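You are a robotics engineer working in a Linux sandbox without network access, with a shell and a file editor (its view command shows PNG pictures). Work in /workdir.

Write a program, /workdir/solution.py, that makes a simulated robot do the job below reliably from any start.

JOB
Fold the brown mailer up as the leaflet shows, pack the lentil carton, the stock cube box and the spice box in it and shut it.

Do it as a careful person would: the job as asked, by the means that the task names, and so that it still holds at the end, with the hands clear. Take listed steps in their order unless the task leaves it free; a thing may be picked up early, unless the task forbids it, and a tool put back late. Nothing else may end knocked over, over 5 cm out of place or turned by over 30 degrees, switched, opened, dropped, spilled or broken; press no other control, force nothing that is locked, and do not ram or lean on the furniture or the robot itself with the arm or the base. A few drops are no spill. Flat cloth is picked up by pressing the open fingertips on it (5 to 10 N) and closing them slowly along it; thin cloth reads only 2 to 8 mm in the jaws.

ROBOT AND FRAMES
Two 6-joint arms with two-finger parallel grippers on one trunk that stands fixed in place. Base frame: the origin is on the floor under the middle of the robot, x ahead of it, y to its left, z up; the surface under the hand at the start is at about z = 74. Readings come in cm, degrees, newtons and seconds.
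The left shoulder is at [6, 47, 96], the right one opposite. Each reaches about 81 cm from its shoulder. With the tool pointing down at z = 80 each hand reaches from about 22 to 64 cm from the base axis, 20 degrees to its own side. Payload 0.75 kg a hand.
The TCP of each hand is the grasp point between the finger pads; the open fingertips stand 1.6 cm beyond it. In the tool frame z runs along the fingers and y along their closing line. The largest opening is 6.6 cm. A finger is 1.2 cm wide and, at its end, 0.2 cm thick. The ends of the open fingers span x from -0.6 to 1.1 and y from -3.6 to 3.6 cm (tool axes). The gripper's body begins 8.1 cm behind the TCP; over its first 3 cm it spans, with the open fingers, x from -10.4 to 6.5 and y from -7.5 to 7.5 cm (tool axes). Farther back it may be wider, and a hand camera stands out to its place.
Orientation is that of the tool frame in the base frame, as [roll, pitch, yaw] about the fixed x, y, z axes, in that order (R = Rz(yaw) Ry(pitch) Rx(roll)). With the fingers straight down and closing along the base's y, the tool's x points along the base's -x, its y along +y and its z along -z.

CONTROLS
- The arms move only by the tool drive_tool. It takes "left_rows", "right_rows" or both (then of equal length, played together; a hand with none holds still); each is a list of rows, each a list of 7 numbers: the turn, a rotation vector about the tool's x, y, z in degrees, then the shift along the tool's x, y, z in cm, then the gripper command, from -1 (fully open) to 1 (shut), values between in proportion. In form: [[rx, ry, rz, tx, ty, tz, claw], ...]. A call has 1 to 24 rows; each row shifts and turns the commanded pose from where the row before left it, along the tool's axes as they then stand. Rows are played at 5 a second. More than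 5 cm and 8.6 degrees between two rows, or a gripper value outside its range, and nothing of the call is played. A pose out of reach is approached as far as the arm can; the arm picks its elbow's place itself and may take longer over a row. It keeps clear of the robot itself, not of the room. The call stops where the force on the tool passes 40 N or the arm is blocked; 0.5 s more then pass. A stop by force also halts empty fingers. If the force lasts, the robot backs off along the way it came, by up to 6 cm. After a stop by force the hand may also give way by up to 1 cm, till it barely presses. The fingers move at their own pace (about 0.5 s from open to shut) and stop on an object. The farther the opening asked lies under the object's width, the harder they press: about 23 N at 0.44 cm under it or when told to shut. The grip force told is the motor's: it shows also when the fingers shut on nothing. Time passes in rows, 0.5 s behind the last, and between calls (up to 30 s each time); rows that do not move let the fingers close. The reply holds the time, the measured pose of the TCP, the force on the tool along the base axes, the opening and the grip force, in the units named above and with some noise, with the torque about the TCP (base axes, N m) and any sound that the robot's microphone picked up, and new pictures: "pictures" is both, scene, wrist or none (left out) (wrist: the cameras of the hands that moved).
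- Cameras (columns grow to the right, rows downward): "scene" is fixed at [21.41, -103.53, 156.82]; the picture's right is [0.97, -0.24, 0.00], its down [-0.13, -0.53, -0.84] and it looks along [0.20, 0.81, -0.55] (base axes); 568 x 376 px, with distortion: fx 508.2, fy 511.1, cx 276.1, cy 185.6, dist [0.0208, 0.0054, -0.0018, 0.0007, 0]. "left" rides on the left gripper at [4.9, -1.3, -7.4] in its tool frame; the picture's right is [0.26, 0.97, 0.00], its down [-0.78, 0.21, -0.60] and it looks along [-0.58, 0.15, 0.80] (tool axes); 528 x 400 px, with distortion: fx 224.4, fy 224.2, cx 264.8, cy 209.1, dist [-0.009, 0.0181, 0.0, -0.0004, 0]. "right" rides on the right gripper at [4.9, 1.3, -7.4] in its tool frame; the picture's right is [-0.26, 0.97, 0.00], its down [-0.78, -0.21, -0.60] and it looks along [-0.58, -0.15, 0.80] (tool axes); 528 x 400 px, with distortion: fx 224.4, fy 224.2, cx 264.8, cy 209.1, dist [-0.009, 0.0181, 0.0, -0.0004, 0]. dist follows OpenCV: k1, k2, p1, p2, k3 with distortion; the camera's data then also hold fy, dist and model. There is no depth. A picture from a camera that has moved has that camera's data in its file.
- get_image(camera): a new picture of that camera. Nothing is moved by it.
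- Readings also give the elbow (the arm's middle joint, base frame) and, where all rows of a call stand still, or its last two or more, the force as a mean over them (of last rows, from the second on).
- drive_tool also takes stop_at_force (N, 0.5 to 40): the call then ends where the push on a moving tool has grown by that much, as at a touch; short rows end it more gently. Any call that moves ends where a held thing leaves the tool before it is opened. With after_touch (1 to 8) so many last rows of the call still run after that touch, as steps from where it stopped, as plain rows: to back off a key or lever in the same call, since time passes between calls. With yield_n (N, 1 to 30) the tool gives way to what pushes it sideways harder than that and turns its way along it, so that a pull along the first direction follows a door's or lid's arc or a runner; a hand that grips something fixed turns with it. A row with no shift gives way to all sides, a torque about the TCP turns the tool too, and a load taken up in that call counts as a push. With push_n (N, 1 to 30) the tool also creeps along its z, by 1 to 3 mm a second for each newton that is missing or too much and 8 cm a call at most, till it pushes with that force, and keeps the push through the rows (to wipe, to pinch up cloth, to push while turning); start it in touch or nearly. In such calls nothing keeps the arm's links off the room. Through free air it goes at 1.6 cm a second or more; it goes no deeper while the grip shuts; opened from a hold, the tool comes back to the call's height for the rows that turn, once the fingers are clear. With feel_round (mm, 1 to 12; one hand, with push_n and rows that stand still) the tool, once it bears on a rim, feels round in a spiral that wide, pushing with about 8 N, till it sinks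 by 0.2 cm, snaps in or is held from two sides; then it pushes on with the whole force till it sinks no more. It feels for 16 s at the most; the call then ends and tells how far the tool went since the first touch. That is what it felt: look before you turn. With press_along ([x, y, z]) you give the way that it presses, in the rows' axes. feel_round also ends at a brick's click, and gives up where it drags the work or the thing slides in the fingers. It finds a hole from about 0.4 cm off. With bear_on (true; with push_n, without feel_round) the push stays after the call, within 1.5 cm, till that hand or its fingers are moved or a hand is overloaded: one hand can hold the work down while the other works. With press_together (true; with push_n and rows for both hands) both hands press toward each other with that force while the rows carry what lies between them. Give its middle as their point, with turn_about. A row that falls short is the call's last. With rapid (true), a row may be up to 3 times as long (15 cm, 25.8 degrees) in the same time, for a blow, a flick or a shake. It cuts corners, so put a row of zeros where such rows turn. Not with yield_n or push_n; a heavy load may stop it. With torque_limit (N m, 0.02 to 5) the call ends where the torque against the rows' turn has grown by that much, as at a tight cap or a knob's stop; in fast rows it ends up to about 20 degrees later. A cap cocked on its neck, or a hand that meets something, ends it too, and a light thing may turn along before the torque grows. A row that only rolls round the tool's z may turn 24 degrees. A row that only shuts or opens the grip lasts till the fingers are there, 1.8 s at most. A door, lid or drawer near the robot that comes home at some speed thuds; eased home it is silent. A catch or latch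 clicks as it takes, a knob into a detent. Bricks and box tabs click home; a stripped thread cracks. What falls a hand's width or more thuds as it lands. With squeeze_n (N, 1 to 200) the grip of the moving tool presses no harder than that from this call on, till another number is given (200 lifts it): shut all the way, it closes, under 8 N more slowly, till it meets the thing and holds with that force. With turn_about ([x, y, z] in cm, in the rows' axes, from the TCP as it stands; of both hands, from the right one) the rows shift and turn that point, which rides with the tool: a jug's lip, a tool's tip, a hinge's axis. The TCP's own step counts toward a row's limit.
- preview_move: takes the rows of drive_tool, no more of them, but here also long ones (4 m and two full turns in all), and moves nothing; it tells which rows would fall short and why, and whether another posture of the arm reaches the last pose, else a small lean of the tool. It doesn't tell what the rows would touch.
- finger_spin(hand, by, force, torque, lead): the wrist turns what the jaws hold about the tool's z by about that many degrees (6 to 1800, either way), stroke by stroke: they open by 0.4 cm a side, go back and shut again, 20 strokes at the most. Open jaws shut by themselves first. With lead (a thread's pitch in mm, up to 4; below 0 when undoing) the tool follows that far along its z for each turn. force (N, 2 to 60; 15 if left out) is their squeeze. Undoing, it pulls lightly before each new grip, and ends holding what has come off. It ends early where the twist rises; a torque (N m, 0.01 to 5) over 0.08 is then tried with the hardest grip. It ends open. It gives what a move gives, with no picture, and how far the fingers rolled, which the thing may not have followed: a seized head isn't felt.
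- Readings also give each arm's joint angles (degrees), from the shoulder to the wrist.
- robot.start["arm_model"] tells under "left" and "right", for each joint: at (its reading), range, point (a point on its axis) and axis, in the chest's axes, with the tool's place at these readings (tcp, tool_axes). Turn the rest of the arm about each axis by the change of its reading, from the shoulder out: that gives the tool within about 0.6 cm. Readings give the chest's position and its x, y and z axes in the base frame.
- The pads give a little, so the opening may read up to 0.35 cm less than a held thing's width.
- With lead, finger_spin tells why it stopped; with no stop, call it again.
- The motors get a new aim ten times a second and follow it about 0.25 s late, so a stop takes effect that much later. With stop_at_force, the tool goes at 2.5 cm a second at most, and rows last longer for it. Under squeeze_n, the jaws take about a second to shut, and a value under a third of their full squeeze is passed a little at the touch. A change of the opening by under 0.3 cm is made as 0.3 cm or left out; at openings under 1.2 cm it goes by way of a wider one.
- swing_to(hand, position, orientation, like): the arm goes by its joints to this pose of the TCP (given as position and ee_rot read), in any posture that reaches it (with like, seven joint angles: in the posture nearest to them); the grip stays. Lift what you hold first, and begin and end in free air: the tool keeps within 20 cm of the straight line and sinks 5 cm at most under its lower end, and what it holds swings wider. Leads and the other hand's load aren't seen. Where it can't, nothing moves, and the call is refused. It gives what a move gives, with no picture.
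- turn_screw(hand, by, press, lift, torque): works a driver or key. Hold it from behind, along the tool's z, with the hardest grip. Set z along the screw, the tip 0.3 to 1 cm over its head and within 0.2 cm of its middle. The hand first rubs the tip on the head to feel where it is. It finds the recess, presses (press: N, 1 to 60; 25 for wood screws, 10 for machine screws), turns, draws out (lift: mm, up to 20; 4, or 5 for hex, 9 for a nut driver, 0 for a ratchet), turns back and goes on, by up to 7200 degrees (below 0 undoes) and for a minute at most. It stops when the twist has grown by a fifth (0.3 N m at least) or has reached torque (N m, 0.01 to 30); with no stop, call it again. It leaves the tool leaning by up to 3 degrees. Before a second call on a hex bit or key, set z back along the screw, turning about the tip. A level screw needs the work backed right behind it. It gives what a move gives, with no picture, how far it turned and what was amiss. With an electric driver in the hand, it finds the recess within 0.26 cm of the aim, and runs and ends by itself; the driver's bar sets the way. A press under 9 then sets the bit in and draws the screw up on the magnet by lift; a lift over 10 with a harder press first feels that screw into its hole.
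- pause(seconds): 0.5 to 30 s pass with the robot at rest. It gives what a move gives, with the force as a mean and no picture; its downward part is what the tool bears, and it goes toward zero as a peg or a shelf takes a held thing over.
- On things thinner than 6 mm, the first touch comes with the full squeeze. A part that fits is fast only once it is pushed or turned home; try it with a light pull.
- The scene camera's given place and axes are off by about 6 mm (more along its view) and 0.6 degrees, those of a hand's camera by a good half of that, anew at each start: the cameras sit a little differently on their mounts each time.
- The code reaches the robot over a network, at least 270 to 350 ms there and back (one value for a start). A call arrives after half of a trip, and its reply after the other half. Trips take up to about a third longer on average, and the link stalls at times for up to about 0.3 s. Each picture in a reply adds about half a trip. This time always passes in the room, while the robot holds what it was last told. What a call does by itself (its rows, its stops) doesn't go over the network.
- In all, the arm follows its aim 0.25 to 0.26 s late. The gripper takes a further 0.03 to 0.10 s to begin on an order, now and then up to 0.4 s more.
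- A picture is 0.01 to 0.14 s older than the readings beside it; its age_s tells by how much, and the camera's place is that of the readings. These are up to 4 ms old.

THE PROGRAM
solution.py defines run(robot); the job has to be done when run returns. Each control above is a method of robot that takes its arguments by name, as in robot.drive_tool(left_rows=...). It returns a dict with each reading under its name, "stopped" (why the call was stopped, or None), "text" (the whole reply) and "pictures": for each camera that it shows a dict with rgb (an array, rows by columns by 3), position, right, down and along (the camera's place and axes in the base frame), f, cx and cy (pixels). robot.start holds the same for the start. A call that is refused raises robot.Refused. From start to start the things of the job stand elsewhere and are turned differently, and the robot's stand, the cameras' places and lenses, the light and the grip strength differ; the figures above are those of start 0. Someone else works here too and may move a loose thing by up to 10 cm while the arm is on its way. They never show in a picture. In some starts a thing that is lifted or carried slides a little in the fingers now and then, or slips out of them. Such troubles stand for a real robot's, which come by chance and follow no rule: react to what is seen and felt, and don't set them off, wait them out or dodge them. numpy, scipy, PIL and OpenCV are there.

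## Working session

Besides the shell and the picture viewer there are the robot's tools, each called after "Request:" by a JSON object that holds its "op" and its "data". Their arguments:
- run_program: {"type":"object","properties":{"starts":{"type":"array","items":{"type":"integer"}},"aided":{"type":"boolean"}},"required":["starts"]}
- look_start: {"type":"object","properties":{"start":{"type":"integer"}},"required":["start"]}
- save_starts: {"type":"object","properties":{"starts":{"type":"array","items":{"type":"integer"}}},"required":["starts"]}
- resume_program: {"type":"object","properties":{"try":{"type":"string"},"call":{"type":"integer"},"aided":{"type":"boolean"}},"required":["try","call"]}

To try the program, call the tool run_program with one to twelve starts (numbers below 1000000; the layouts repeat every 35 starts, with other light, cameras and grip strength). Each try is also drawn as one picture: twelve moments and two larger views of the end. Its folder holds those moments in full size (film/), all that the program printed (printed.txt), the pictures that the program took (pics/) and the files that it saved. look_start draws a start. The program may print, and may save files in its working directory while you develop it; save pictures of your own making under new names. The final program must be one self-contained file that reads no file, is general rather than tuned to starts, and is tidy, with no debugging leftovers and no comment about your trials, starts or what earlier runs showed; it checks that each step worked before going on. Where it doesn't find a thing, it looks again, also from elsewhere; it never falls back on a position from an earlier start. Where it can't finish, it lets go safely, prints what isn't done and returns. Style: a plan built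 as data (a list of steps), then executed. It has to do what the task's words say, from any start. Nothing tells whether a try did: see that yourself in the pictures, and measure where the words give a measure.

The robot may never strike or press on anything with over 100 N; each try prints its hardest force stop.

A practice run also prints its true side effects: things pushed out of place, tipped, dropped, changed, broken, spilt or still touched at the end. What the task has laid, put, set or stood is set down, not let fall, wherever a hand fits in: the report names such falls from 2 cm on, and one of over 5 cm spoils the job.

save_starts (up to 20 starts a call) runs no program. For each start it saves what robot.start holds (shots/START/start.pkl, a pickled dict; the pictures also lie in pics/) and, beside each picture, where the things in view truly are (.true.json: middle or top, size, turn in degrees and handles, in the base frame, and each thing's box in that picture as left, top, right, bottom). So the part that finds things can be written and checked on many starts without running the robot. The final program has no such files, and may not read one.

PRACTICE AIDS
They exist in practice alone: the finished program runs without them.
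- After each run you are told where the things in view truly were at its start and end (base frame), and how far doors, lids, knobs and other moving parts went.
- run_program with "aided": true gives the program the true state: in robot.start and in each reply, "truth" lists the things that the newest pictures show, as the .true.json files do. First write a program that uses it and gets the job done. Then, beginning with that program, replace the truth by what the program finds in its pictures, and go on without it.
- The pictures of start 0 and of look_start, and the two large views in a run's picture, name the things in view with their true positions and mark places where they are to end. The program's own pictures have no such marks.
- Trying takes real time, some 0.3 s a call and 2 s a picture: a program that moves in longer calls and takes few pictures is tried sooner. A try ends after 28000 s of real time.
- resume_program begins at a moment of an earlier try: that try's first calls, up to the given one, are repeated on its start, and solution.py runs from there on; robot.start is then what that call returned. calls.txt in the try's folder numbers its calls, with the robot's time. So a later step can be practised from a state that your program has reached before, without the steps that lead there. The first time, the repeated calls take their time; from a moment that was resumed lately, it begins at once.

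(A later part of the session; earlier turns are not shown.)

```bash
cd /workdir && cat src/dev.py lib_exp.py exp.py build.sh dry.py view.py
```

```text
# ================= dev harness
import pickle, traceback, base64, zlib
np.set_printoptions(linewidth=200, suppress=True, precision=1)
LOG = []
SHORT = {'front wall':'F','back wall':'B','lid':'lid','tuck flap':'flap'}
LONG = {'front wall':'front','back wall':'back','lid':'lid','tuck flap':'flap'}
for _h in HANDS:
    for _a,_b,_c in (('front ear','fe','front ear'),('back ear','be','back ear'),('outer wall','o','outer'),('wall top','t','top'),('inner wall','i','inner'),('lid wing','w','wing')):
        SHORT[_h+' '+_a]=_h[0].upper()+_b; LONG[_h+' '+_a]=_h+' '+_c
class Counted:
    def __init__(s,robot,n): s.r,s.n,s.start,s.Refused=robot,n,robot.start,robot.Refused
    def __getattr__(s,k):
        f=getattr(s.r,k)
        def g(**a):
            s.n+=1; return f(**a)
        return g
def truth_of(reply): return {t['name']:t for t in reply.get('truth',[])}
def true_box(T):
    m=T.get('brown mailer')
    if not m: return None
    ys=[m['yaw']+90]
    for k,off in (('front wall',-90),('back wall',90),('left outer wall',0),('right outer wall',180)):
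        t=T.get('brown mailer '+k)
        if t: ys.append((np.degrees(np.arctan2(t['axis'][1],t['axis'][0]))+off-ys[0]+180)%360-180+ys[0])
    return on_table(*m['centre'][:2],np.mean(ys))
def show(cell, tag, cams=('scene',), sync=True):
    T={}
    for c in cams:
        r=cell.take(cell.robot.get_image(camera=c)); T.update(truth_of(r))
        pic=cell.picture(c,r)
        LOG.append(dict(tag=str(tag),cam=c,data=r['pictures'][c],frame=(pic.frame.p,pic.frame.R),box=(cell.box.p,cell.box.R),truth=truth_of(r),angles=dict(cell.angles),gauge=(cell.gauge.p,cell.gauge.R) if hasattr(cell,'gauge') else None,tips={h:(a.tip.p,a.tip.R,a.width) for h,a in cell.arms.items()}))
    m=T.get('brown mailer'); b=true_box(T)
    cell.true={v:T['brown mailer '+k]['now'] for k,v in LONG.items() if 'brown mailer '+k in T}
    s=' '.join(f"{v}={T['brown mailer '+k]['now']:.0f}" for k,v in SHORT.items() if 'brown mailer '+k in T and abs(T['brown mailer '+k]['now'])>=1)
    if b is not None:
        if not hasattr(cell,'gauge'): cell.gauge=cell.box@b.inverse()
        if sync: cell.box=cell.gauge@b
    print(f"[{tag}]", (f"{m['centre']} {rotvec(b.R)[2]:.1f}"+(f" t{m['tilt']}" if m['tilt'] else '') if m else ''), s)
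    return T
def where(cell, tag='', hands=HANDS):
    print('  ',tag,' | '.join(f"{h[0]} {cell.box.into(cell.arms[h].tip.p)} e{cell.box.R.T@(cell.arms[h].tip.p-cell.planned_tip(h).p)} w{cell.arms[h].width} F{cell.arms[h].force.round(0)}" for h in hands), cell.reply['stopped'] or '')
def checkpoint(cell,name):
    d={k:v for k,v in cell.__dict__.items() if k not in('robot','reply')}
    class P(pickle.Pickler):
        def persistent_id(s,o):
            if isinstance(o,(Frame,Arm)) or type(o).__name__ in ('Item',): return (type(o).__name__,o.__dict__)
    with open(f'state_{name}.pkl','wb') as f: P(f).dump((cell.robot.n,d))
    print(f'== checkpoint {name}: call {cell.robot.n}')
def restore(robot,blob):
    import io
    class U(pickle.Unpickler):
        def persistent_load(s,p):
            o=object.__new__(globals()[p[0]]); o.__dict__.update(p[1]); return o
    n,d=U(io.BytesIO(zlib.decompress(base64.b64decode(blob)))).load()
    cell=object.__new__(Cell); cell.__dict__.update(d); cell.robot=Counted(robot,n); cell.reply=robot.start; cell.take(robot.start)
    return cell
STATE=None
def run(robot):
    cell=restore(robot,STATE) if STATE else Cell(Counted(robot,0))
    try: experiment(cell)
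    except Exception: print(traceback.format_exc()[-700:])
    pickle.dump(LOG,open('log.pkl','wb'))
def at(cell,hand,p,angles,opening=None,pace=2.5,finger=0,w=None,push=(0,0,0)):
    R=posture(*angles) if len(np.shape(angles))==1 else angles
    p=np.array(p,float)-R[:,1]*finger*(opening if w is None else w or 0)/2 if finger else np.array(p,float)
    return Goal(cell.box@sided(hand,p,R),opening,pace,cell.box.R@sided(hand,push,R).p)
def go(cell,**k):
    s=cell.move(**k)
    if s: print('   STOP',s)
    return s
def hold(cell,hand,p,H=(90,20,0),force=14,w=6.6):
    go(cell,**{hand:[at(cell,hand,(*p,5),H,w),at(cell,hand,(*p,1.1),H)]},settle=0.15)
    go(cell,**{hand:[at(cell,hand,(*p,0.45),H,pace=0.3),at(cell,hand,(*p,0.45),H,push=(0,0,-force))]})
def drag(cell,target,force=6):
    H=(90,20,0)
    g=lambda z,**k:{h:[at(cell,h,(0,-12,z),H,6.6,**k)] for h in HANDS}
    go(cell,**g(4)); go(cell,**g(1.0),settle=0.15)
    go(cell,**{h:[at(cell,h,(0,-12,0.4),H,pace=0.3),at(cell,h,(0,-12,0.4),H,push=(0,0,-force))] for h in HANDS})
    cell.box=target
    go(cell,**g(0.4,push=(0,0,-force),pace=1),settle=0.2)
    go(cell,**{h:[at(cell,h,(0,-12,0.4),H),at(cell,h,(0,-12,4),H)] for h in HANDS})
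def nail(cell,hand,edge,heading,roll,W=6.5,rock=22,squeeze=8,press=22,side=2,tilt=1.8):
    d=rot_z(heading)@vec(1,0,0); edge=vec(*edge,0); up=vec(0,0,1)
    A=lambda lean:(heading,lean,roll)
    f=1 if posture(*A(0))[:,1]@d<0 else -1
    rear=lambda s,z,lean,**k:at(cell,hand,edge+s*d+z*up,A(lean),W,finger=f,**k)
    front=lambda s,z,lean,o=W,**k:at(cell,hand,edge+s*d+z*up,A(lean),o,finger=-f,w=W,**k)
    def wh(t):
        a=cell.arms[hand]; m=MIRROR if hand=='left' else np.eye(3); g=f if hand=='right' else -f
        print('  ',t,[(m@cell.box.into(a.tip.out([0,s*g*a.width/2,0]))-edge).round(2).tolist() for s in (1,-1)],a.width,a.force,cell.reply[hand+'_gripper_force'])
    go(cell,**{hand:[rear(-0.7,6,5),rear(-0.7,0.8,5)]},settle=0.1)
    go(cell,**{hand:[rear(-0.7,0.15,5,pace=0.3),rear(-0.7,0.15,5,push=(0,0,-1)),rear(0.3,0.15,5,pace=0.25,push=(0,0,-1))]})
    P=side*d-press*up
    go(cell,**{hand:[front(0.3+W,0.42,tilt,pace=0.2,push=(0,0,-1)),front(0.3+W,0.42,tilt,push=-press*up),front(0.3+W,0.42,tilt,push=P)]}); wh('press')
    go(cell,**{hand:[front(0.3+W,0.42,tilt,o=0,push=P)]},squeeze_n=squeeze); wh('squeeze')
    go(cell,**{hand:[front(0.3+W,0.42,-4,o=0,pace=0.3,push=P),front(0.3+W,0.5,-rock,o=0,pace=2,push=P)]}); wh('rock'); show(cell,'rock',(hand,),False)
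    go(cell,**{hand:[front(0.3+W,0.5,-rock,o=6.6,push=-press*up)]},squeeze_n=200)
    go(cell,**{hand:[front(0.3+W,0.5,-rock,o=6.6),front(W-0.3,1.5,-rock,o=6.6,pace=0.5),front(W-0.3,7,0,o=6.6)]}); show(cell,'off',('scene',))
def swing(cell,hand,wall,top=160,skew=28,K=0.5,verbose=True):
    other='right' if hand=='left' else 'left'
    sg=1 if wall=='back' else -1; ear=f'right {wall} ear'; u=3.0
    grip=Frame((sg*(5.9+u),-10.4,0.15),tool_axes((-sg*sind(skew),cosd(skew),0),(-sg,0,0)))
    alpha=lambda t:np.interp(t,(0,10,85,100,160),(50,50,0,-3,-42))
    def pose(t): return panel_frames({wall:t,ear:alpha(t)})[ear]@grip
    def force(t,peak):
        M=max(0,K*(t-max(0,0.55*(peak-12)))); F=M/3.6
        A=np.interp(t,(0,20,70,90,120,160),(0,4,6,15,14,4))
        return F*vec(-sg*sind(t),0,cosd(t))-A*vec(sg*cosd(t),0,sind(t))
    def G(t,peak=None,W=0,**k): p=pose(t); return at(cell,hand,p.p,p.R,W,push=force(t,peak or t),**k)
    R=pose(0).R; f=1 if R[2,1]<0 else -1
    E=lambda y,z,W=4,**k:at(cell,hand,(sg*(5.9+u),y,z),R,W,finger=f,**k)
    m=lambda *g,**k:go(cell,**{hand:list(g)},**k)
    m(at(cell,hand,(0,-26,16),(60,0,0))); 
    cell.swing(hand,at(cell,hand,(sg*6,-22,14),R).tip,-1); where(cell,'swung',[hand]); print(cell.arms[hand].joints-cell.arms[hand].aim)
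    m(E(-16.3,6),E(-16.3,1)); where(cell,'pre',[hand]); m(E(-16.3,1),settle=0.15)
    m(E(-16,0.35,pace=0.3),E(-11,0.35,pace=0.7)); 
    m(E(-10.8,0.5,3,pace=0.1),E(-10.6,0.6,2,pace=0.1),E(-10.4,0.7,1,pace=0.1),G(0,W=1,pace=0.3),settle=0.2); m(G(0),squeeze_n=200); where(cell,'in',[hand]); show(cell,'in',(hand,),False)
    last=0
    for th in (45,98):
        if m(*[G(t,pace=1.2) for t in np.linspace(last,th,6)[1:]]): return
        last=th; where(cell,th); show(cell,th,('scene',hand),False)
    a=cell.arms[other]; t=cell.planned_tip(other)
    go(cell,**{other:[Goal(t),Goal(Frame(t.p+(0,0,2),t.R)),at(cell,other,(-3,-22,9),(80,40,0))]})
    for th in (98,130,top):
        if th>last and m(*[G(t,pace=1.2) for t in np.linspace(last,th,6)[1:]]): return
        last=th; where(cell,th,[hand]); show(cell,th,('scene',hand),False)
    m(*[G(t,top,pace=1.5) for t in np.linspace(last,85,8)[1:]])
    p=pose(85); g=at(cell,hand,p.p,p.R,0); m(g); m(Goal(g.tip,3)); m(Goal(g.tip.nudged([0,0,-9,0,0,0]),3)); show(cell,'rel',('scene',hand))
def experiment(cell):
    L=lambda *a,**k:at(cell,'left',*a,**k); R=lambda *a,**k:at(cell,'right',*a,**k)
    hold(cell,'right',(-3,0),(70,35,0),w=5,force=20); where(cell,'hold',['right'])
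    swing(cell,'left','back')
    checkpoint(cell,'back')
#!/bin/bash
# build.sh [exp.py] [state.pkl]
cd /workdir; cat src/[a-z]_*.py src/dev.py lib_exp.py ${1:-exp.py} > solution.py
if [ -n "$2" ]; then python3 -c "
import base64,zlib
print();print('STATE=',base64.b64encode(zlib.compress(open('$2','rb').read())))" >> solution.py; fi
python3 -c "import ast;ast.parse(open('solution.py').read())"
import pickle,sys,numpy as np
src=open('solution.py').read(); G={'__name__':'sol'}; exec(src,G); globals().update({k:v for k,v in G.items() if not k.startswith('__')})
def fresh(i=14):
    st=pickle.load(open(f'shots/{i}/start.pkl','rb'))
    class R: start=st; Refused=Exception
    c=Cell(R); c.box=on_table(33,0,0); return c
def reach(c,hand,goal,seeds=None):
    a=c.arms[hand]; best=None
    for roll in (0,-90,90):
        s=a.rest.copy(); s[5]=np.clip(s[5]+roll,*a.limits[5])
        j,m=a.joints_for(goal.tip,s)
        if best is None or m<best[1]-0.01: best=(j,m)
    j,m=best
    return j,m,np.minimum(j-a.limits[:,0],a.limits[:,1]-j).min()
def dry(verbose=False):
    st=pickle.load(open('shots/14/start.pkl','rb'))
    class R: start=st; Refused=Exception
    cell=restore(R,STATE) if STATE else fresh()
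    for a in cell.arms.values(): a.joints=a.aim
    cell.true={}
    worst=[99]
    def play(commands,**o):
        for h,fr in commands.items():
            a=cell.arms[h]; a.joints=a.aim; a.opening=a.width=fr[-1][1]
            j=a.aim; mg=np.minimum(j-a.limits[:,0],a.limits[:,1]-j).min()
            if verbose or mg<5: print('  dry',h,len(fr),'joints',j.round(0),'tip',cell.box.into(a.tip.p))
    R.swing_to=lambda **k:{}
    cell.play=play; cell.settle=lambda *a:None
    G['show']=lambda *a,**k:{}; G['checkpoint']=lambda *a:None; G['where']=lambda *a,**k:None; G['survey']=lambda c:None
    G['print']=lambda *a,**k:None
    experiment(cell); print('dry ok')
if __name__=='__main__' and len(sys.argv)>1: dry(sys.argv[1]=='v')
def configs(c,hand,goals,label=''):
    "joint ranges along a path for both wrist branches, without limits"
    a=c.arms[hand]; lim=a.limits.copy(); a.limits=np.array([[-999,999]]*6,float); a.limits[1:3]=lim[1:3]
    best=None
    for j4 in (0,60,-60):
        s=a.rest.copy(); s[3]=j4
        j,m=a.joints_for(goals[0].tip,s)
        if best is None or m<best[1]-0.01: best=(j,m)
    j0=best[0]
    for flip in (0,1):
        j=j0.copy()
        if flip: j[3]+=180; j[4]*=-1; j[5]+=180
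        J=[];miss=0
        for g0,g1 in zip([goals[0]]+goals[:-1],goals):
            for sh in (0.25,0.5,0.75,1):
                j,m=a.joints_for(g0.tip.toward(g1.tip,sh),j); J.append(j); miss=max(miss,m)
        J=np.array(J)
        for k in (3,5): J[:,k]-=360*np.round((J[:,k].max()+J[:,k].min())/720)
        mg=np.minimum(J-lim[:,0],lim[:,1]-J).min()
        print(label,'j5' ,'+' if J[0,4]>0 else '-',' '.join(f"{lo:.0f}..{hi:.0f}" for lo,hi in zip(J.min(0),J.max(0))),f'miss {miss:.1f} margin {mg:.0f} sing {abs(J[:,4]).min():.0f}')
    a.limits=lim
# view.py run [filter...] : montage of logged pictures, scene cropped round the work
import sys,pickle,glob,numpy as np,cv2
from mont import mont
d=sorted(glob.glob('runs/*'))[-1] if sys.argv[1]=='last' else glob.glob(f'runs/{int(sys.argv[1]):03d}_*')[0]
L=pickle.load(open(d+'/log.pkl','rb'))
sel=sys.argv[2:]
ims=[];labs=[]
for i,l in enumerate(L):
    if sel and not any(s==l['tag'] or s==l['tag']+':'+l['cam'] or s==l['cam'] for s in sel): continue
    im=np.ascontiguousarray(np.asarray(l['data']['rgb'],np.uint8)[:,:,::-1])
    im=cv2.resize(im[95:315,130:380],(400,352),interpolation=cv2.INTER_CUBIC) if l['cam']=='scene' else cv2.resize(im,(400,303),interpolation=cv2.INTER_AREA)
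    ims.append(im); labs.append(l['tag']+':'+l['cam'])
mont(ims,'v/a.png',min(len(ims),4 if len(ims)>6 else 3),1.0,labs); print(d,len(ims))
```

```bash
cd /workdir && cat src/c_cam.py src/f_find.py
```

```text
# ---------------------------------------------------------------- pictures

class Picture:
    """A picture with its lens.  Its frame (x right, y down, z along) is the best estimate so far."""

    def __init__(self, data, frame, hand=None, joints=None):
        self.rgb = np.asarray(data["rgb"], np.float32)
        self.focal = vec(data["f"], data.get("fy", data["f"]))
        self.centre = vec(data["cx"], data["cy"])
        self.dist = np.array(data.get("dist", np.zeros(5)), float)
        self.frame, self.hand, self.joints = frame, hand, joints
        self.size = vec(self.rgb.shape[1], self.rgb.shape[0])
        self.grey = self.rgb.mean(axis=2)
        self.warmth = (self.rgb[..., 0] - self.rgb[..., 2]) / (self.grey + 15)
        self.green = (self.rgb[..., 1] - (self.rgb[..., 0] + self.rgb[..., 2]) / 2) / (self.grey + 15)
        black = (self.rgb[..., 0] < 85) & (self.rgb[..., 0] - self.rgb[..., 2] < 12 + 0.3 * self.grey)
        robot = cv2.morphologyEx(black.astype(np.uint8), cv2.MORPH_OPEN, np.ones((6, 6), np.uint8))
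        self.free = 1.0 - cv2.dilate(robot, np.ones((7, 7), np.uint8))
        self.cool, self.warm = self.table_and_card_warmth()

    def table_and_card_warmth(self):
        """The two colours that fill the work area, under this camera's colour cast."""
        pixels = np.stack(np.meshgrid(np.arange(4, self.size[0], 5), np.arange(4, self.size[1], 5)), axis=-1)
        spots = self.on_level(pixels, TABLE)
        warmth = self.sample(self.warmth, pixels)
        use = ((abs(spots[..., 0] - 41) < 23) & (abs(spots[..., 1]) < 34) & (self.sample(self.grey, pixels) > 105)
               & (abs(self.sample(self.green, pixels)) < 0.07) & (abs(warmth - 0.12) < 0.35))
        warmth, cool, warm = warmth[use], -0.04, 0.26
        for _ in range(4):
            low = warmth < cool + 0.14
            cool = np.median(warmth[low]) if low.sum() > 25 else cool
            warm = np.percentile(warmth[~low], 35) if (~low).sum() > 25 else cool + 0.3
        return cool, float(np.clip(warm, cool + 0.2, cool + 0.36))

    def on_level(self, pixels, z):
        rays = self.rays(pixels) @ self.frame.R.T
        return self.frame.p + rays * ((z - self.frame.p[2]) / np.minimum(rays[..., 2:], -1e-3))

    def project(self, points, frame=None):
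        q = (frame or self.frame).into(points)
        xy = q[..., :2] / np.maximum(q[..., 2:], 0.5)
        xy = xy / np.maximum(1, np.linalg.norm(xy, axis=-1, keepdims=True) / 2.0)
        x, y = xy[..., 0], xy[..., 1]
        k1, k2, p1, p2, k3 = self.dist
        r2 = x * x + y * y
        radial = 1 + r2 * (k1 + r2 * (k2 + r2 * k3))
        bent = np.stack([x * radial + 2 * p1 * x * y + p2 * (r2 + 2 * x * x),
                         y * radial + 2 * p2 * x * y + p1 * (r2 + 2 * y * y)], axis=-1)
        return np.where(q[..., 2:] > 0.5, bent * self.focal + self.centre, -1000.0)

    def rays(self, pixels):
        """Unit directions through these pixels, in the camera's axes."""
        pixels = np.asarray(pixels, float)
        plain = ((pixels - self.centre) / self.focal).reshape(-1, 1, 2)
        xy = cv2.undistortPoints(plain, np.eye(3), self.dist).reshape(pixels.shape)
        return unit(np.concatenate([xy, np.ones_like(xy[..., :1])], axis=-1))

    def inside(self, pixels, margin=3):
        return ((pixels > margin) & (pixels < self.size - 1 - margin)).all(axis=-1)

    @staticmethod
    def sample(image, pixels):
        return map_coordinates(image, [pixels[..., 1], pixels[..., 0]], order=1, mode="nearest")

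    def normals(self, points, tangents, outward, frame=None):
        """Pixels of edge points, and the unit normals of the edge there that point outward."""
        pixels = self.project(points, frame)
        along = self.project(points + 0.01 * tangents, frame) - pixels + 1e-9
        normal = unit(along[:, ::-1] * (1, -1))
        side = ((self.project(points + 0.01 * outward, frame) - pixels) * normal).sum(axis=1)
        return pixels, normal * np.where(side < 0, -1, 1)[:, None]


def given_frame(data):
    return Frame(data["position"], nearest_rotation(np.array([data["right"], data["down"], data["along"]]).T))


def find_steps(profiles, offsets, width, allowed=None):
    """Where each profile falls most steeply (to a fraction of a sample), and by how much."""
    total = np.cumsum(np.pad(profiles, ((0, 0), (width + 1, width)), mode="edge"), axis=1)
    n = profiles.shape[1]
    fall = (total[:, width:width + n] - total[:, :n] - total[:, 2 * width + 1:] + total[:, width + 1:width + 1 + n]) / width
    score = fall * (1 - 0.35 * (offsets / offsets[-1]) ** 2)
    best = np.clip((score if allowed is None else np.where(allowed, score, -1e3)).argmax(axis=1), 1, n - 2)
    rows = np.arange(len(best))
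    a, b, c = (fall[rows, best + k] for k in (-1, 0, 1))
    fraction = np.clip((a - c) / (2 * np.minimum(a - 2 * b + c, -1e-9)), -1, 1)
    peak = (b >= a) & (b >= c) & (True if allowed is None else allowed[rows, best])
    return offsets[best] + fraction * (offsets[1] - offsets[0]), np.where(peak, b, 0.0)


def finger_edges(opening):
    """Points on the outline of both fingers as a hand camera sees it, in the tool's frame."""
    points, tangents, outward = [], [], []
    for s in (-1, 1):
        near, far, back, pad, middle = (vec(x, s * (opening / 2 + y), z) for x, y, z in (
            (0.892, 0.034, 1.737), (-0.094, -0.005, 1.643), (1.708, 1.663, -2.2), (-1.56, 0.383, -2.6),
            (0.3, 0.5, -0.5)))
        for a, b, shares in ((near, far, np.linspace(0.2, 0.8, 6)), (near, back, np.linspace(0.05, 0.95, 12)),
                             (far, pad, np.linspace(0.05, 0.95, 12))):
            for share in shares:
                points.append(a + share * (b - a))
                tangents.append(unit(b - a))
                outward.append(unit(points[-1] - middle))
    return np.array(points), np.array(tangents), np.array(outward)


def fit_mount(picture, mount, opening):
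    """Where the camera truly sits on the hand, from the dark fingers in its picture."""
    points, tangents, outward = finger_edges(opening)
    spread = vec(0.3, 0.3, 0.35, 0.22, 0.22, 0.22)
    change = np.zeros(6)
    for reach in (32, 24, 14, 8, 4, 3):
        pixels, normal = picture.normals(points, tangents, outward, mount.nudged(change))
        offsets = np.arange(-reach, reach + 0.1, 0.5)
        grey = picture.sample(picture.grey, pixels[:, None] + offsets[:, None] * normal[:, None])
        dark = np.roll(grey, 5, axis=1) < 80
        shift, fall = find_steps(-grey, offsets, 3, dark if reach > 4 else None)
        seen = pixels + shift[:, None] * normal
        weight = (fall > 25) / 0.4

        def gaps(x):
            return ((picture.project(points, mount.nudged(x)) - seen) * normal).sum(axis=1)
        for _ in range(3):
            robust = weight / np.sqrt(1 + (gaps(change) / (0.2 * reach)) ** 2)
            change, _ = least_squares(lambda x: np.r_[gaps(x) * robust, x / spread], change, 1)
    return mount.nudged(change), np.mean((weight > 0) & (abs(gaps(change)) < 1))


def skyline(picture, box, angles):
    """The edge points of the mailer that this picture should show against the background."""
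    frames = panel_frames(angles)
    eye = box.into(picture.frame.p)
    names, flat, points, tangents, outward = [], [], [], [], []
    for name, frame in frames.items():
        edge, normal = EDGES[name]
        names += [name] * len(edge)
        tangent = np.cross(normal, [0, 0, 1])
        sight = unit(edge - frame.into(eye))
        across = unit(np.cross(sight, tangent))
        across *= np.where((across * normal).sum(axis=1) < 0, -1, 1)[:, None]
        facing = (sight * normal).sum(axis=1) < 0
        lift = np.sign(across[:, 2]) * np.where(facing, 0.25, 1.0) * CARD / 2
        flat.append(edge + lift[:, None] * vec(0, 0, 1))
        points.append(frame.out(flat[-1]))
        tangents.append(tangent @ frame.R.T)
        outward.append(across @ frame.R.T)
    flat, points, tangents, outward = map(np.concatenate, (flat, points, tangents, outward))
    distance = np.linalg.norm(points - eye, axis=1)
    keep = picture.inside(picture.project(box.out(points)))
    for gap in (0.25, 0.6):
        keep &= np.isinf(first_hit(frames, eye, unit(points + gap * outward - eye))[0])
    keep &= abs(first_hit(frames, eye, unit(points - 0.3 * outward - eye))[0] - distance) < 3
    return np.array(names)[keep], flat[keep], points[keep], tangents[keep], outward[keep]


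def measure_skyline(picture, box, angles, reach):
    """Looks along the edge normals for the step from brown card to the cooler background."""
    names, flat, points, tangents, outward = skyline(picture, box, angles)
    if not len(names):
        return names, flat, np.zeros((0, 2)), np.zeros((0, 2))
    pixels, normal = picture.normals(box.out(points), tangents @ box.R.T, outward @ box.R.T)
    offsets = np.arange(-reach - 1, reach + 1.1, 0.5)
    line = pixels[:, None] + offsets[:, None] * normal[:, None]
    warmth = picture.sample(picture.warmth, line)
    clear = (picture.sample(picture.free, line) > 0.99) & picture.inside(line)
    shift, fall = find_steps(np.clip(warmth, picture.cool, picture.warm), offsets, 4, clear)
    good = fall > 0.4 * (picture.warm - picture.cool)
    return names[good], flat[good], (pixels + shift[:, None] * normal)[good], normal[good]


# ---------------------------------------------------------------- finding the blank, and calibrating on it

def top_view(picture, z, step):
    """The pixels of a grid on a level plane, with which of them the picture shows."""
    x, y = np.meshgrid(np.arange(5, 80, step), np.arange(-50, 50, step), indexing="ij")
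    grid = np.stack([x, y, np.full_like(x, z)], axis=-1)
    pixels = picture.project(grid)
    return grid, pixels, picture.inside(pixels) & (picture.sample(picture.free, pixels) > 0.99)


def find_blank(pictures):
    """The place of the flat blank that best matches the brown in these pictures, and how well it does."""
    step, evidence = 0.5, 0
    for picture in pictures:
        grid, pixels, shown = top_view(picture, TABLE + CARD, step)
        brown = (picture.sample(picture.warmth, pixels) - picture.cool) / (picture.warm - picture.cool)
        brown[(abs(picture.sample(picture.green, pixels)) > 0.09) | (brown > 2.2)] = 0
        evidence = evidence + shown * np.clip(2 * brown - 1, -1, 1)
    evidence = np.pad(np.clip(evidence, -1, 1), 64).astype(np.float32)
    x, y = np.meshgrid(*[np.arange(-64, 65) * step] * 2, indexing="ij")
    best = (-1, None)
    for yaw in np.arange(-60, 61, 2.0):
        flat = np.stack([x, y, 0 * x], axis=-1) @ rot_z(yaw)
        card = np.any([in_panel(name, flat) for name in PANELS], axis=0).astype(np.uint8)
        rim = cv2.dilate(card, np.ones((9, 9), np.uint8)) - card
        match = cv2.matchTemplate(evidence, card.astype(np.float32) - rim, cv2.TM_CCORR) / (card.sum() + rim.sum())
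        index = np.unravel_index(match.argmax(), match.shape)
        if match[index] > best[0]:
            best = (match[index], on_table(*grid[index][:2], yaw))
    return best[1], best[0]


def fit_camera(picture, box, angles, spread, reaches):
    """Moves the picture's frame till the mailer's edges fit; returns the fit's information and its size."""
    start, change = picture.frame, np.zeros(6)
    for reach in reaches:
        _, flat, seen, normal = measure_skyline(picture, box, angles, reach)
        points = box.out(flat)

        def gaps(x):
            return ((picture.project(points, start.nudged(x)) - seen) * normal).sum(axis=1)
        for _ in range(3):
            weight = 1 / (1 + (gaps(change) / (0.25 * reach)) ** 2)
            change, information = least_squares(lambda x: np.r_[gaps(x) * weight, x / spread], change, 1)
        picture.frame = start.nudged(change)
    return information, int((abs(gaps(change)) < 0.7).sum())


def add_view(cell, picture, rough):
    """Keeps a picture of the flat blank for the calibration, if enough of its outline fits."""
    spread = vec(0.8, 0.8, 0.8, 2.5, 2.5, 2.5) if rough else vec(0.4, 0.4, 0.4, 1, 1, 1)
    information, count = fit_camera(picture, cell.box, {}, spread, (24, 16, 10, 6, 3, 3) if rough else (10, 6, 3, 3))
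    if count >= 50:
        floor = np.diag(vec(0.05, 0.05, 0.05, 0.15, 0.15, 0.15) ** 2) * (1 if picture.hand else 0.05)
        weight = np.linalg.cholesky(np.linalg.inv(np.linalg.inv(information) + floor)).T
        cell.views.append((picture.hand, picture.joints, cell.box.inverse() @ picture.frame, weight))
    return count >= 50


def calibrate(cell):
    """Fits both arms' errors, the scene camera and the blank's place to all views of the flat blank."""
    scene = given_frame(cell.robot.start["pictures"]["scene"])
    spread = np.r_[np.tile([1.0, 1.0, 1.2, 2.5, 2.0, 2.5, 0.3, 0.3, 0.3, 0.06, 0.06, 0.12], 2),
                   [0.5, 0.5, 0.8, 0.4, 0.4, 0.4], [20, 20, 40]]
    start = cell.box

    def unpack(x):
        return {"left": x[:12], "right": x[12:24]}, scene.nudged(x[24:30]), start.nudged([*x[30:32], 0, 0, 0, x[32]])

    def misfits(x):
        errors, scene_frame, box = unpack(x)
        result = []
        for hand, joints, seen, weight in cell.views:
            arm = cell.arms.get(hand)
            camera = arm.true_tool(joints, errors[hand]) @ arm.mount if hand else scene_frame
            gap = (box @ seen).inverse() @ camera
            result.append(weight @ np.r_[gap.p, rotvec(gap.R)])
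        return np.array(result)

    x, trust = np.zeros(33), np.ones((len(cell.views), 1))
    for _ in range(4):
        x, _ = least_squares(lambda x: np.r_[(misfits(x) * trust).ravel(), x / spread], x, 1)
        sizes = np.linalg.norm(misfits(x), axis=1, keepdims=True)
        trust = 1 / np.sqrt(1 + (sizes / 6) ** 2)
    errors, cell.scene, cell.box = unpack(x)
    for hand, arm in cell.arms.items():
        arm.errors = errors[hand]
    return sizes.ravel()


LOOKOUTS = [((-2, -17, 19), (50, -5, 0)), ((0, -15, 9), (90, 0, 0)), ((-1, -12, 9), (90, 35, 70)),
            ((-4, -8, 9), (10, 20, 0)), ((2, -10, 9), (70, 35, -60))]


def survey(cell):
    """Finds the blank and learns each arm's errors from several views of it."""
    start = cell.robot.start
    for hand, arm in cell.arms.items():
        arm.mount, share = fit_mount(cell.picture(hand, start), arm.mount, arm.width)
        if share < 0.5:
            raise Failed(f"the {hand} camera does not show its fingers")
    pictures = [cell.picture(camera, start) for camera in ("scene", *HANDS)]
    cell.box, match = find_blank(pictures)
    for picture in pictures:
        add_view(cell, picture, True)
    calibrate(cell)
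    for number, (p, angles) in enumerate(LOOKOUTS):
        centre = on_table(min(cell.box.p[0], 34), cell.box.p[1] / 2, 0)
        cell.move(**{hand: [Goal(centre @ sided(hand, p, posture(*angles)), WIDEST, 4)] for hand in HANDS})
        for hand in HANDS:
            add_view(cell, cell.picture(hand), number < 2)
        sizes = calibrate(cell)
    return match, sizes
```

View /workdir/start0/pics/000_scene.png

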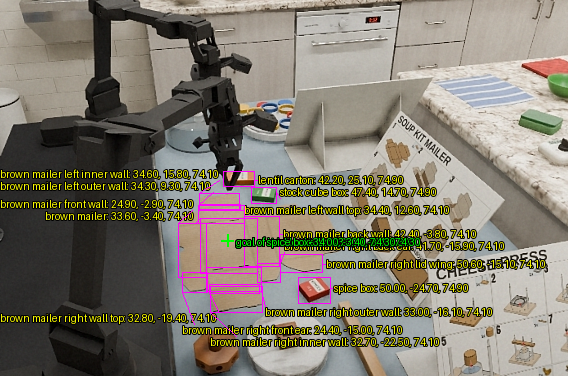

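```bash
cd /workdir && python3 view.py 18 && cat runs/018_start14/printed.txt && ls runs/018_start14 runs/018_start14/film && cat lib0.py mont.py
```

```text
runs/018_start14 13
   hold r [-2.7  0.2  0.6] e[0.3 0.2 0.1] w5.02 F[-2. -6. 21.] 
   swung l [ 5.8 22.2 13.5] e[-0.2  0.2 -0.5] w6.56 F[-7.  1.  1.] 
[ 0.   0.5  0.4 -0.4  0.2  0.1]
   pre l [ 8.6 15.1  1.7] e[-0.3  0.4 -0.6] w3.94 F[-9.  4.  7.] 
   STOP stopped in row 7 (left hand): the force on the tool passed its limit at 40 N (the readings are from after the stop); the commanded pose is now the measured one
   STOP stopped in row 10 (left hand): the held thing left the tool; the commanded pose is now the measured one
   in l [9.  9.7 1.8] e[ 0.1 -0.4  0.9] w0.19 F[-8.  5. 15.] 
[in] [33.1, 0.7, 74.2] 7.6 Lbe=47
   45 l [ 6.7 10.1  2.5] e[-1.  -0.2 -0. ] w0.22 F[ 7. -2. -5.] | r [-2.7  0.3  0.7] e[0.3 0.3 0.2] w4.99 F[ 0. -1.  1.] 
[45] [31.9, 0.3, 74.2] 7.4 B=39 Lbe=29
   98 l [ 4.1 10.4  2.4] e[-1.4 -0.  -0.8] w0.19 F[ 3. -3.  4.] | r [-2.9  0.4  0.7] e[0.1 0.4 0.2] w4.99 F[-1.  0.  0.] 
[98] [30.9, -0.1, 74.2] 9.1 B=95 lid=-3 Lbe=-2
   98 l [ 4.1 10.4  2.4] e[-1.5  0.  -0.8] w0.19 F[ 3. -2.  5.] 
[98] [31.6, -0.3, 74.3] 12.7 t1 B=96 Lbe=-6
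   130 l [ 3.9 10.6  2.4] e[-0.4  0.3 -0.3] w0.19 F[ 1. -4.  6.] 
[130] [31.1, 0.3, 74.1] 8.4 B=129 Lfe=1 Lbe=-21
   160 l [ 3.7 10.5  2.4] e[0.4 0.3 0.7] w0.38 F[-2.  2. 15.] 
[160] [31.0, 0.4, 74.2] 8.0 t1 B=145 Lfe=1 Lbe=-34 Rbe=-19
[rel] [33.5, 0.1, 74.1] 13.9 Lbe=-3 Lt=1 Rbe=-7
== checkpoint back: call 108
runs/018_start14:
calls.txt
film
film.png
log.pkl
pics
printed.txt
solution.py
state_back.pkl

runs/018_start14/film:
00_57s.png
01_69s.png
02_83s.png
03_89s.png
04_98s.png
05_111s.png
06_127s.png
07_141s.png
08_151s.png
09_154s.png
10_167s.png
11_168s.png
import numpy as np, cv2, pickle, json
from scipy.spatial.transform import Rotation as Rot
def RPY(r): return Rot.from_euler('xyz',r,degrees=True).as_matrix()
def Rz(a): return Rot.from_euler('z',a,degrees=True).as_matrix()
def Ry(a): return Rot.from_euler('y',a,degrees=True).as_matrix()
def Rx(a): return Rot.from_euler('x',a,degrees=True).as_matrix()
DOWN=np.diag([-1.,1,-1])
def camR(c):
    R=np.array([c['right'],c['down'],c['along']],float).T
    u,s,vt=np.linalg.svd(R); return u@vt
def proj(c,P,R=None,p=None):
    R=camR(c) if R is None else R; p=np.array(c['position']) if p is None else p
    Q=(np.asarray(P,float)-p)@R
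    x=Q[...,0]/Q[...,2]; y=Q[...,1]/Q[...,2]; k1,k2,p1,p2,k3=c['dist']; r2=x*x+y*y
    d=1+k1*r2+k2*r2*r2
    return np.stack([c['f']*(x*d+2*p1*x*y+p2*(r2+2*x*x))+c['cx'], c['fy']*(y*d+p1*(r2+2*y*y)+2*p2*x*y)+c['cy']],-1)
def ray(c,uv):
    K=np.array([[c['f'],0,c['cx']],[0,c['fy'],c['cy']],[0,0,1]])
    n=cv2.undistortPoints(np.array(uv,float).reshape(-1,1,2),K,np.array(c['dist'],float)).reshape(-1,2)
    return np.c_[n,np.ones(len(n))]
def onplane(c,uv,z):
    d=ray(c,uv)@camR(c).T; p=np.array(c['position']); return p+d*((z-p[2])/d[:,2])[:,None]
def load(path):
    c=json.load(open(path+'.json')); c['rgb']=cv2.imread(path+'.png')[:,:,::-1].copy(); return c
def truth(i):
    T={}
    for c in ['scene','left','right']:
        for t in json.load(open(f'shots/{i}/pics/000_{c}.true.json'))['things']: T[t['name']]=t
    return T
def rv(v): return Rot.from_rotvec(v).as_matrix()
def logR(R): return Rot.from_matrix(R).as_rotvec()
class Kin:
    def __init__(s,m,chest=np.array([0,0,96.])):
        k=[0,1,3,4,5,6]
        s.at=np.array(m['at'])[k]; s.rng=np.array(m['range'])[k]; s.pt=np.array(m['point'])[k]+chest
        s.ax=np.array(m['axis'])[k]; s.ax/=np.linalg.norm(s.ax,axis=1)[:,None]
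        s.tcp=np.array(m['tcp'])+chest; u,_,vt=np.linalg.svd(np.array(m['tool_axes']).T); s.R0=u@vt
    def fk(s,q,full=False):
        R=np.eye(3); t=np.zeros(3); P=[];A=[]
        for a,p,d in zip(s.ax,s.pt,np.radians(q-s.at)):
            P.append(R@p+t); A.append(R@a); r=cv2.Rodrigues(a*d)[0]; t=t+R@(p-r@p); R=R@r
        p=R@s.tcp+t
        return (p,R@s.R0,np.array(P),np.array(A)) if full else (p,R@s.R0)
    def ik(s,p,R,q=None):
        q=s.at.copy() if q is None else np.array(q,float)
        for i in range(80):
            p1,R1,P,A=s.fk(q,True); e=np.r_[p-p1,20*cv2.Rodrigues(R@R1.T)[0].ravel()]
            if np.linalg.norm(e)<0.01: break
            J=np.r_[np.cross(A,p1-P).T,20*A.T]
            dq=np.degrees(np.linalg.solve(J.T@J+1.0*np.eye(6),J.T@e)); dq*=min(1,15/np.abs(dq).max())
            q=np.clip(q+dq,s.rng[:,0],s.rng[:,1])
        return q,np.linalg.norm(e)
import sys, cv2, numpy as np
def mont(files, out, cols=2, scale=1.0, labels=None):
    ims=[cv2.imread(f) if isinstance(f,str) else f for f in files]
    ims=[cv2.resize(i,None,fx=scale,fy=scale,interpolation=cv2.INTER_CUBIC if scale>1 else cv2.INTER_AREA) for i in ims]
    h=max(i.shape[0] for i in ims); w=max(i.shape[1] for i in ims)
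    rows=(len(ims)+cols-1)//cols
    M=np.zeros((rows*h,cols*w,3),np.uint8)
    for k,i in enumerate(ims):
        r,c=divmod(k,cols); M[r*h:r*h+i.shape[0],c*w:c*w+i.shape[1]]=i
        lab=labels[k] if labels else (files[k].split('/')[-1] if isinstance(files[k],str) else '')
        cv2.putText(M,str(lab),(c*w+3,r*h+14),0,0.45,(0,0,0),3); cv2.putText(M,str(lab),(c*w+3,r*h+14),0,0.45,(0,255,255),1)
    cv2.imwrite(out,M)
if __name__=='__main__':
    mont(sys.argv[4:],sys.argv[1],int(sys.argv[2]),float(sys.argv[3]))
```

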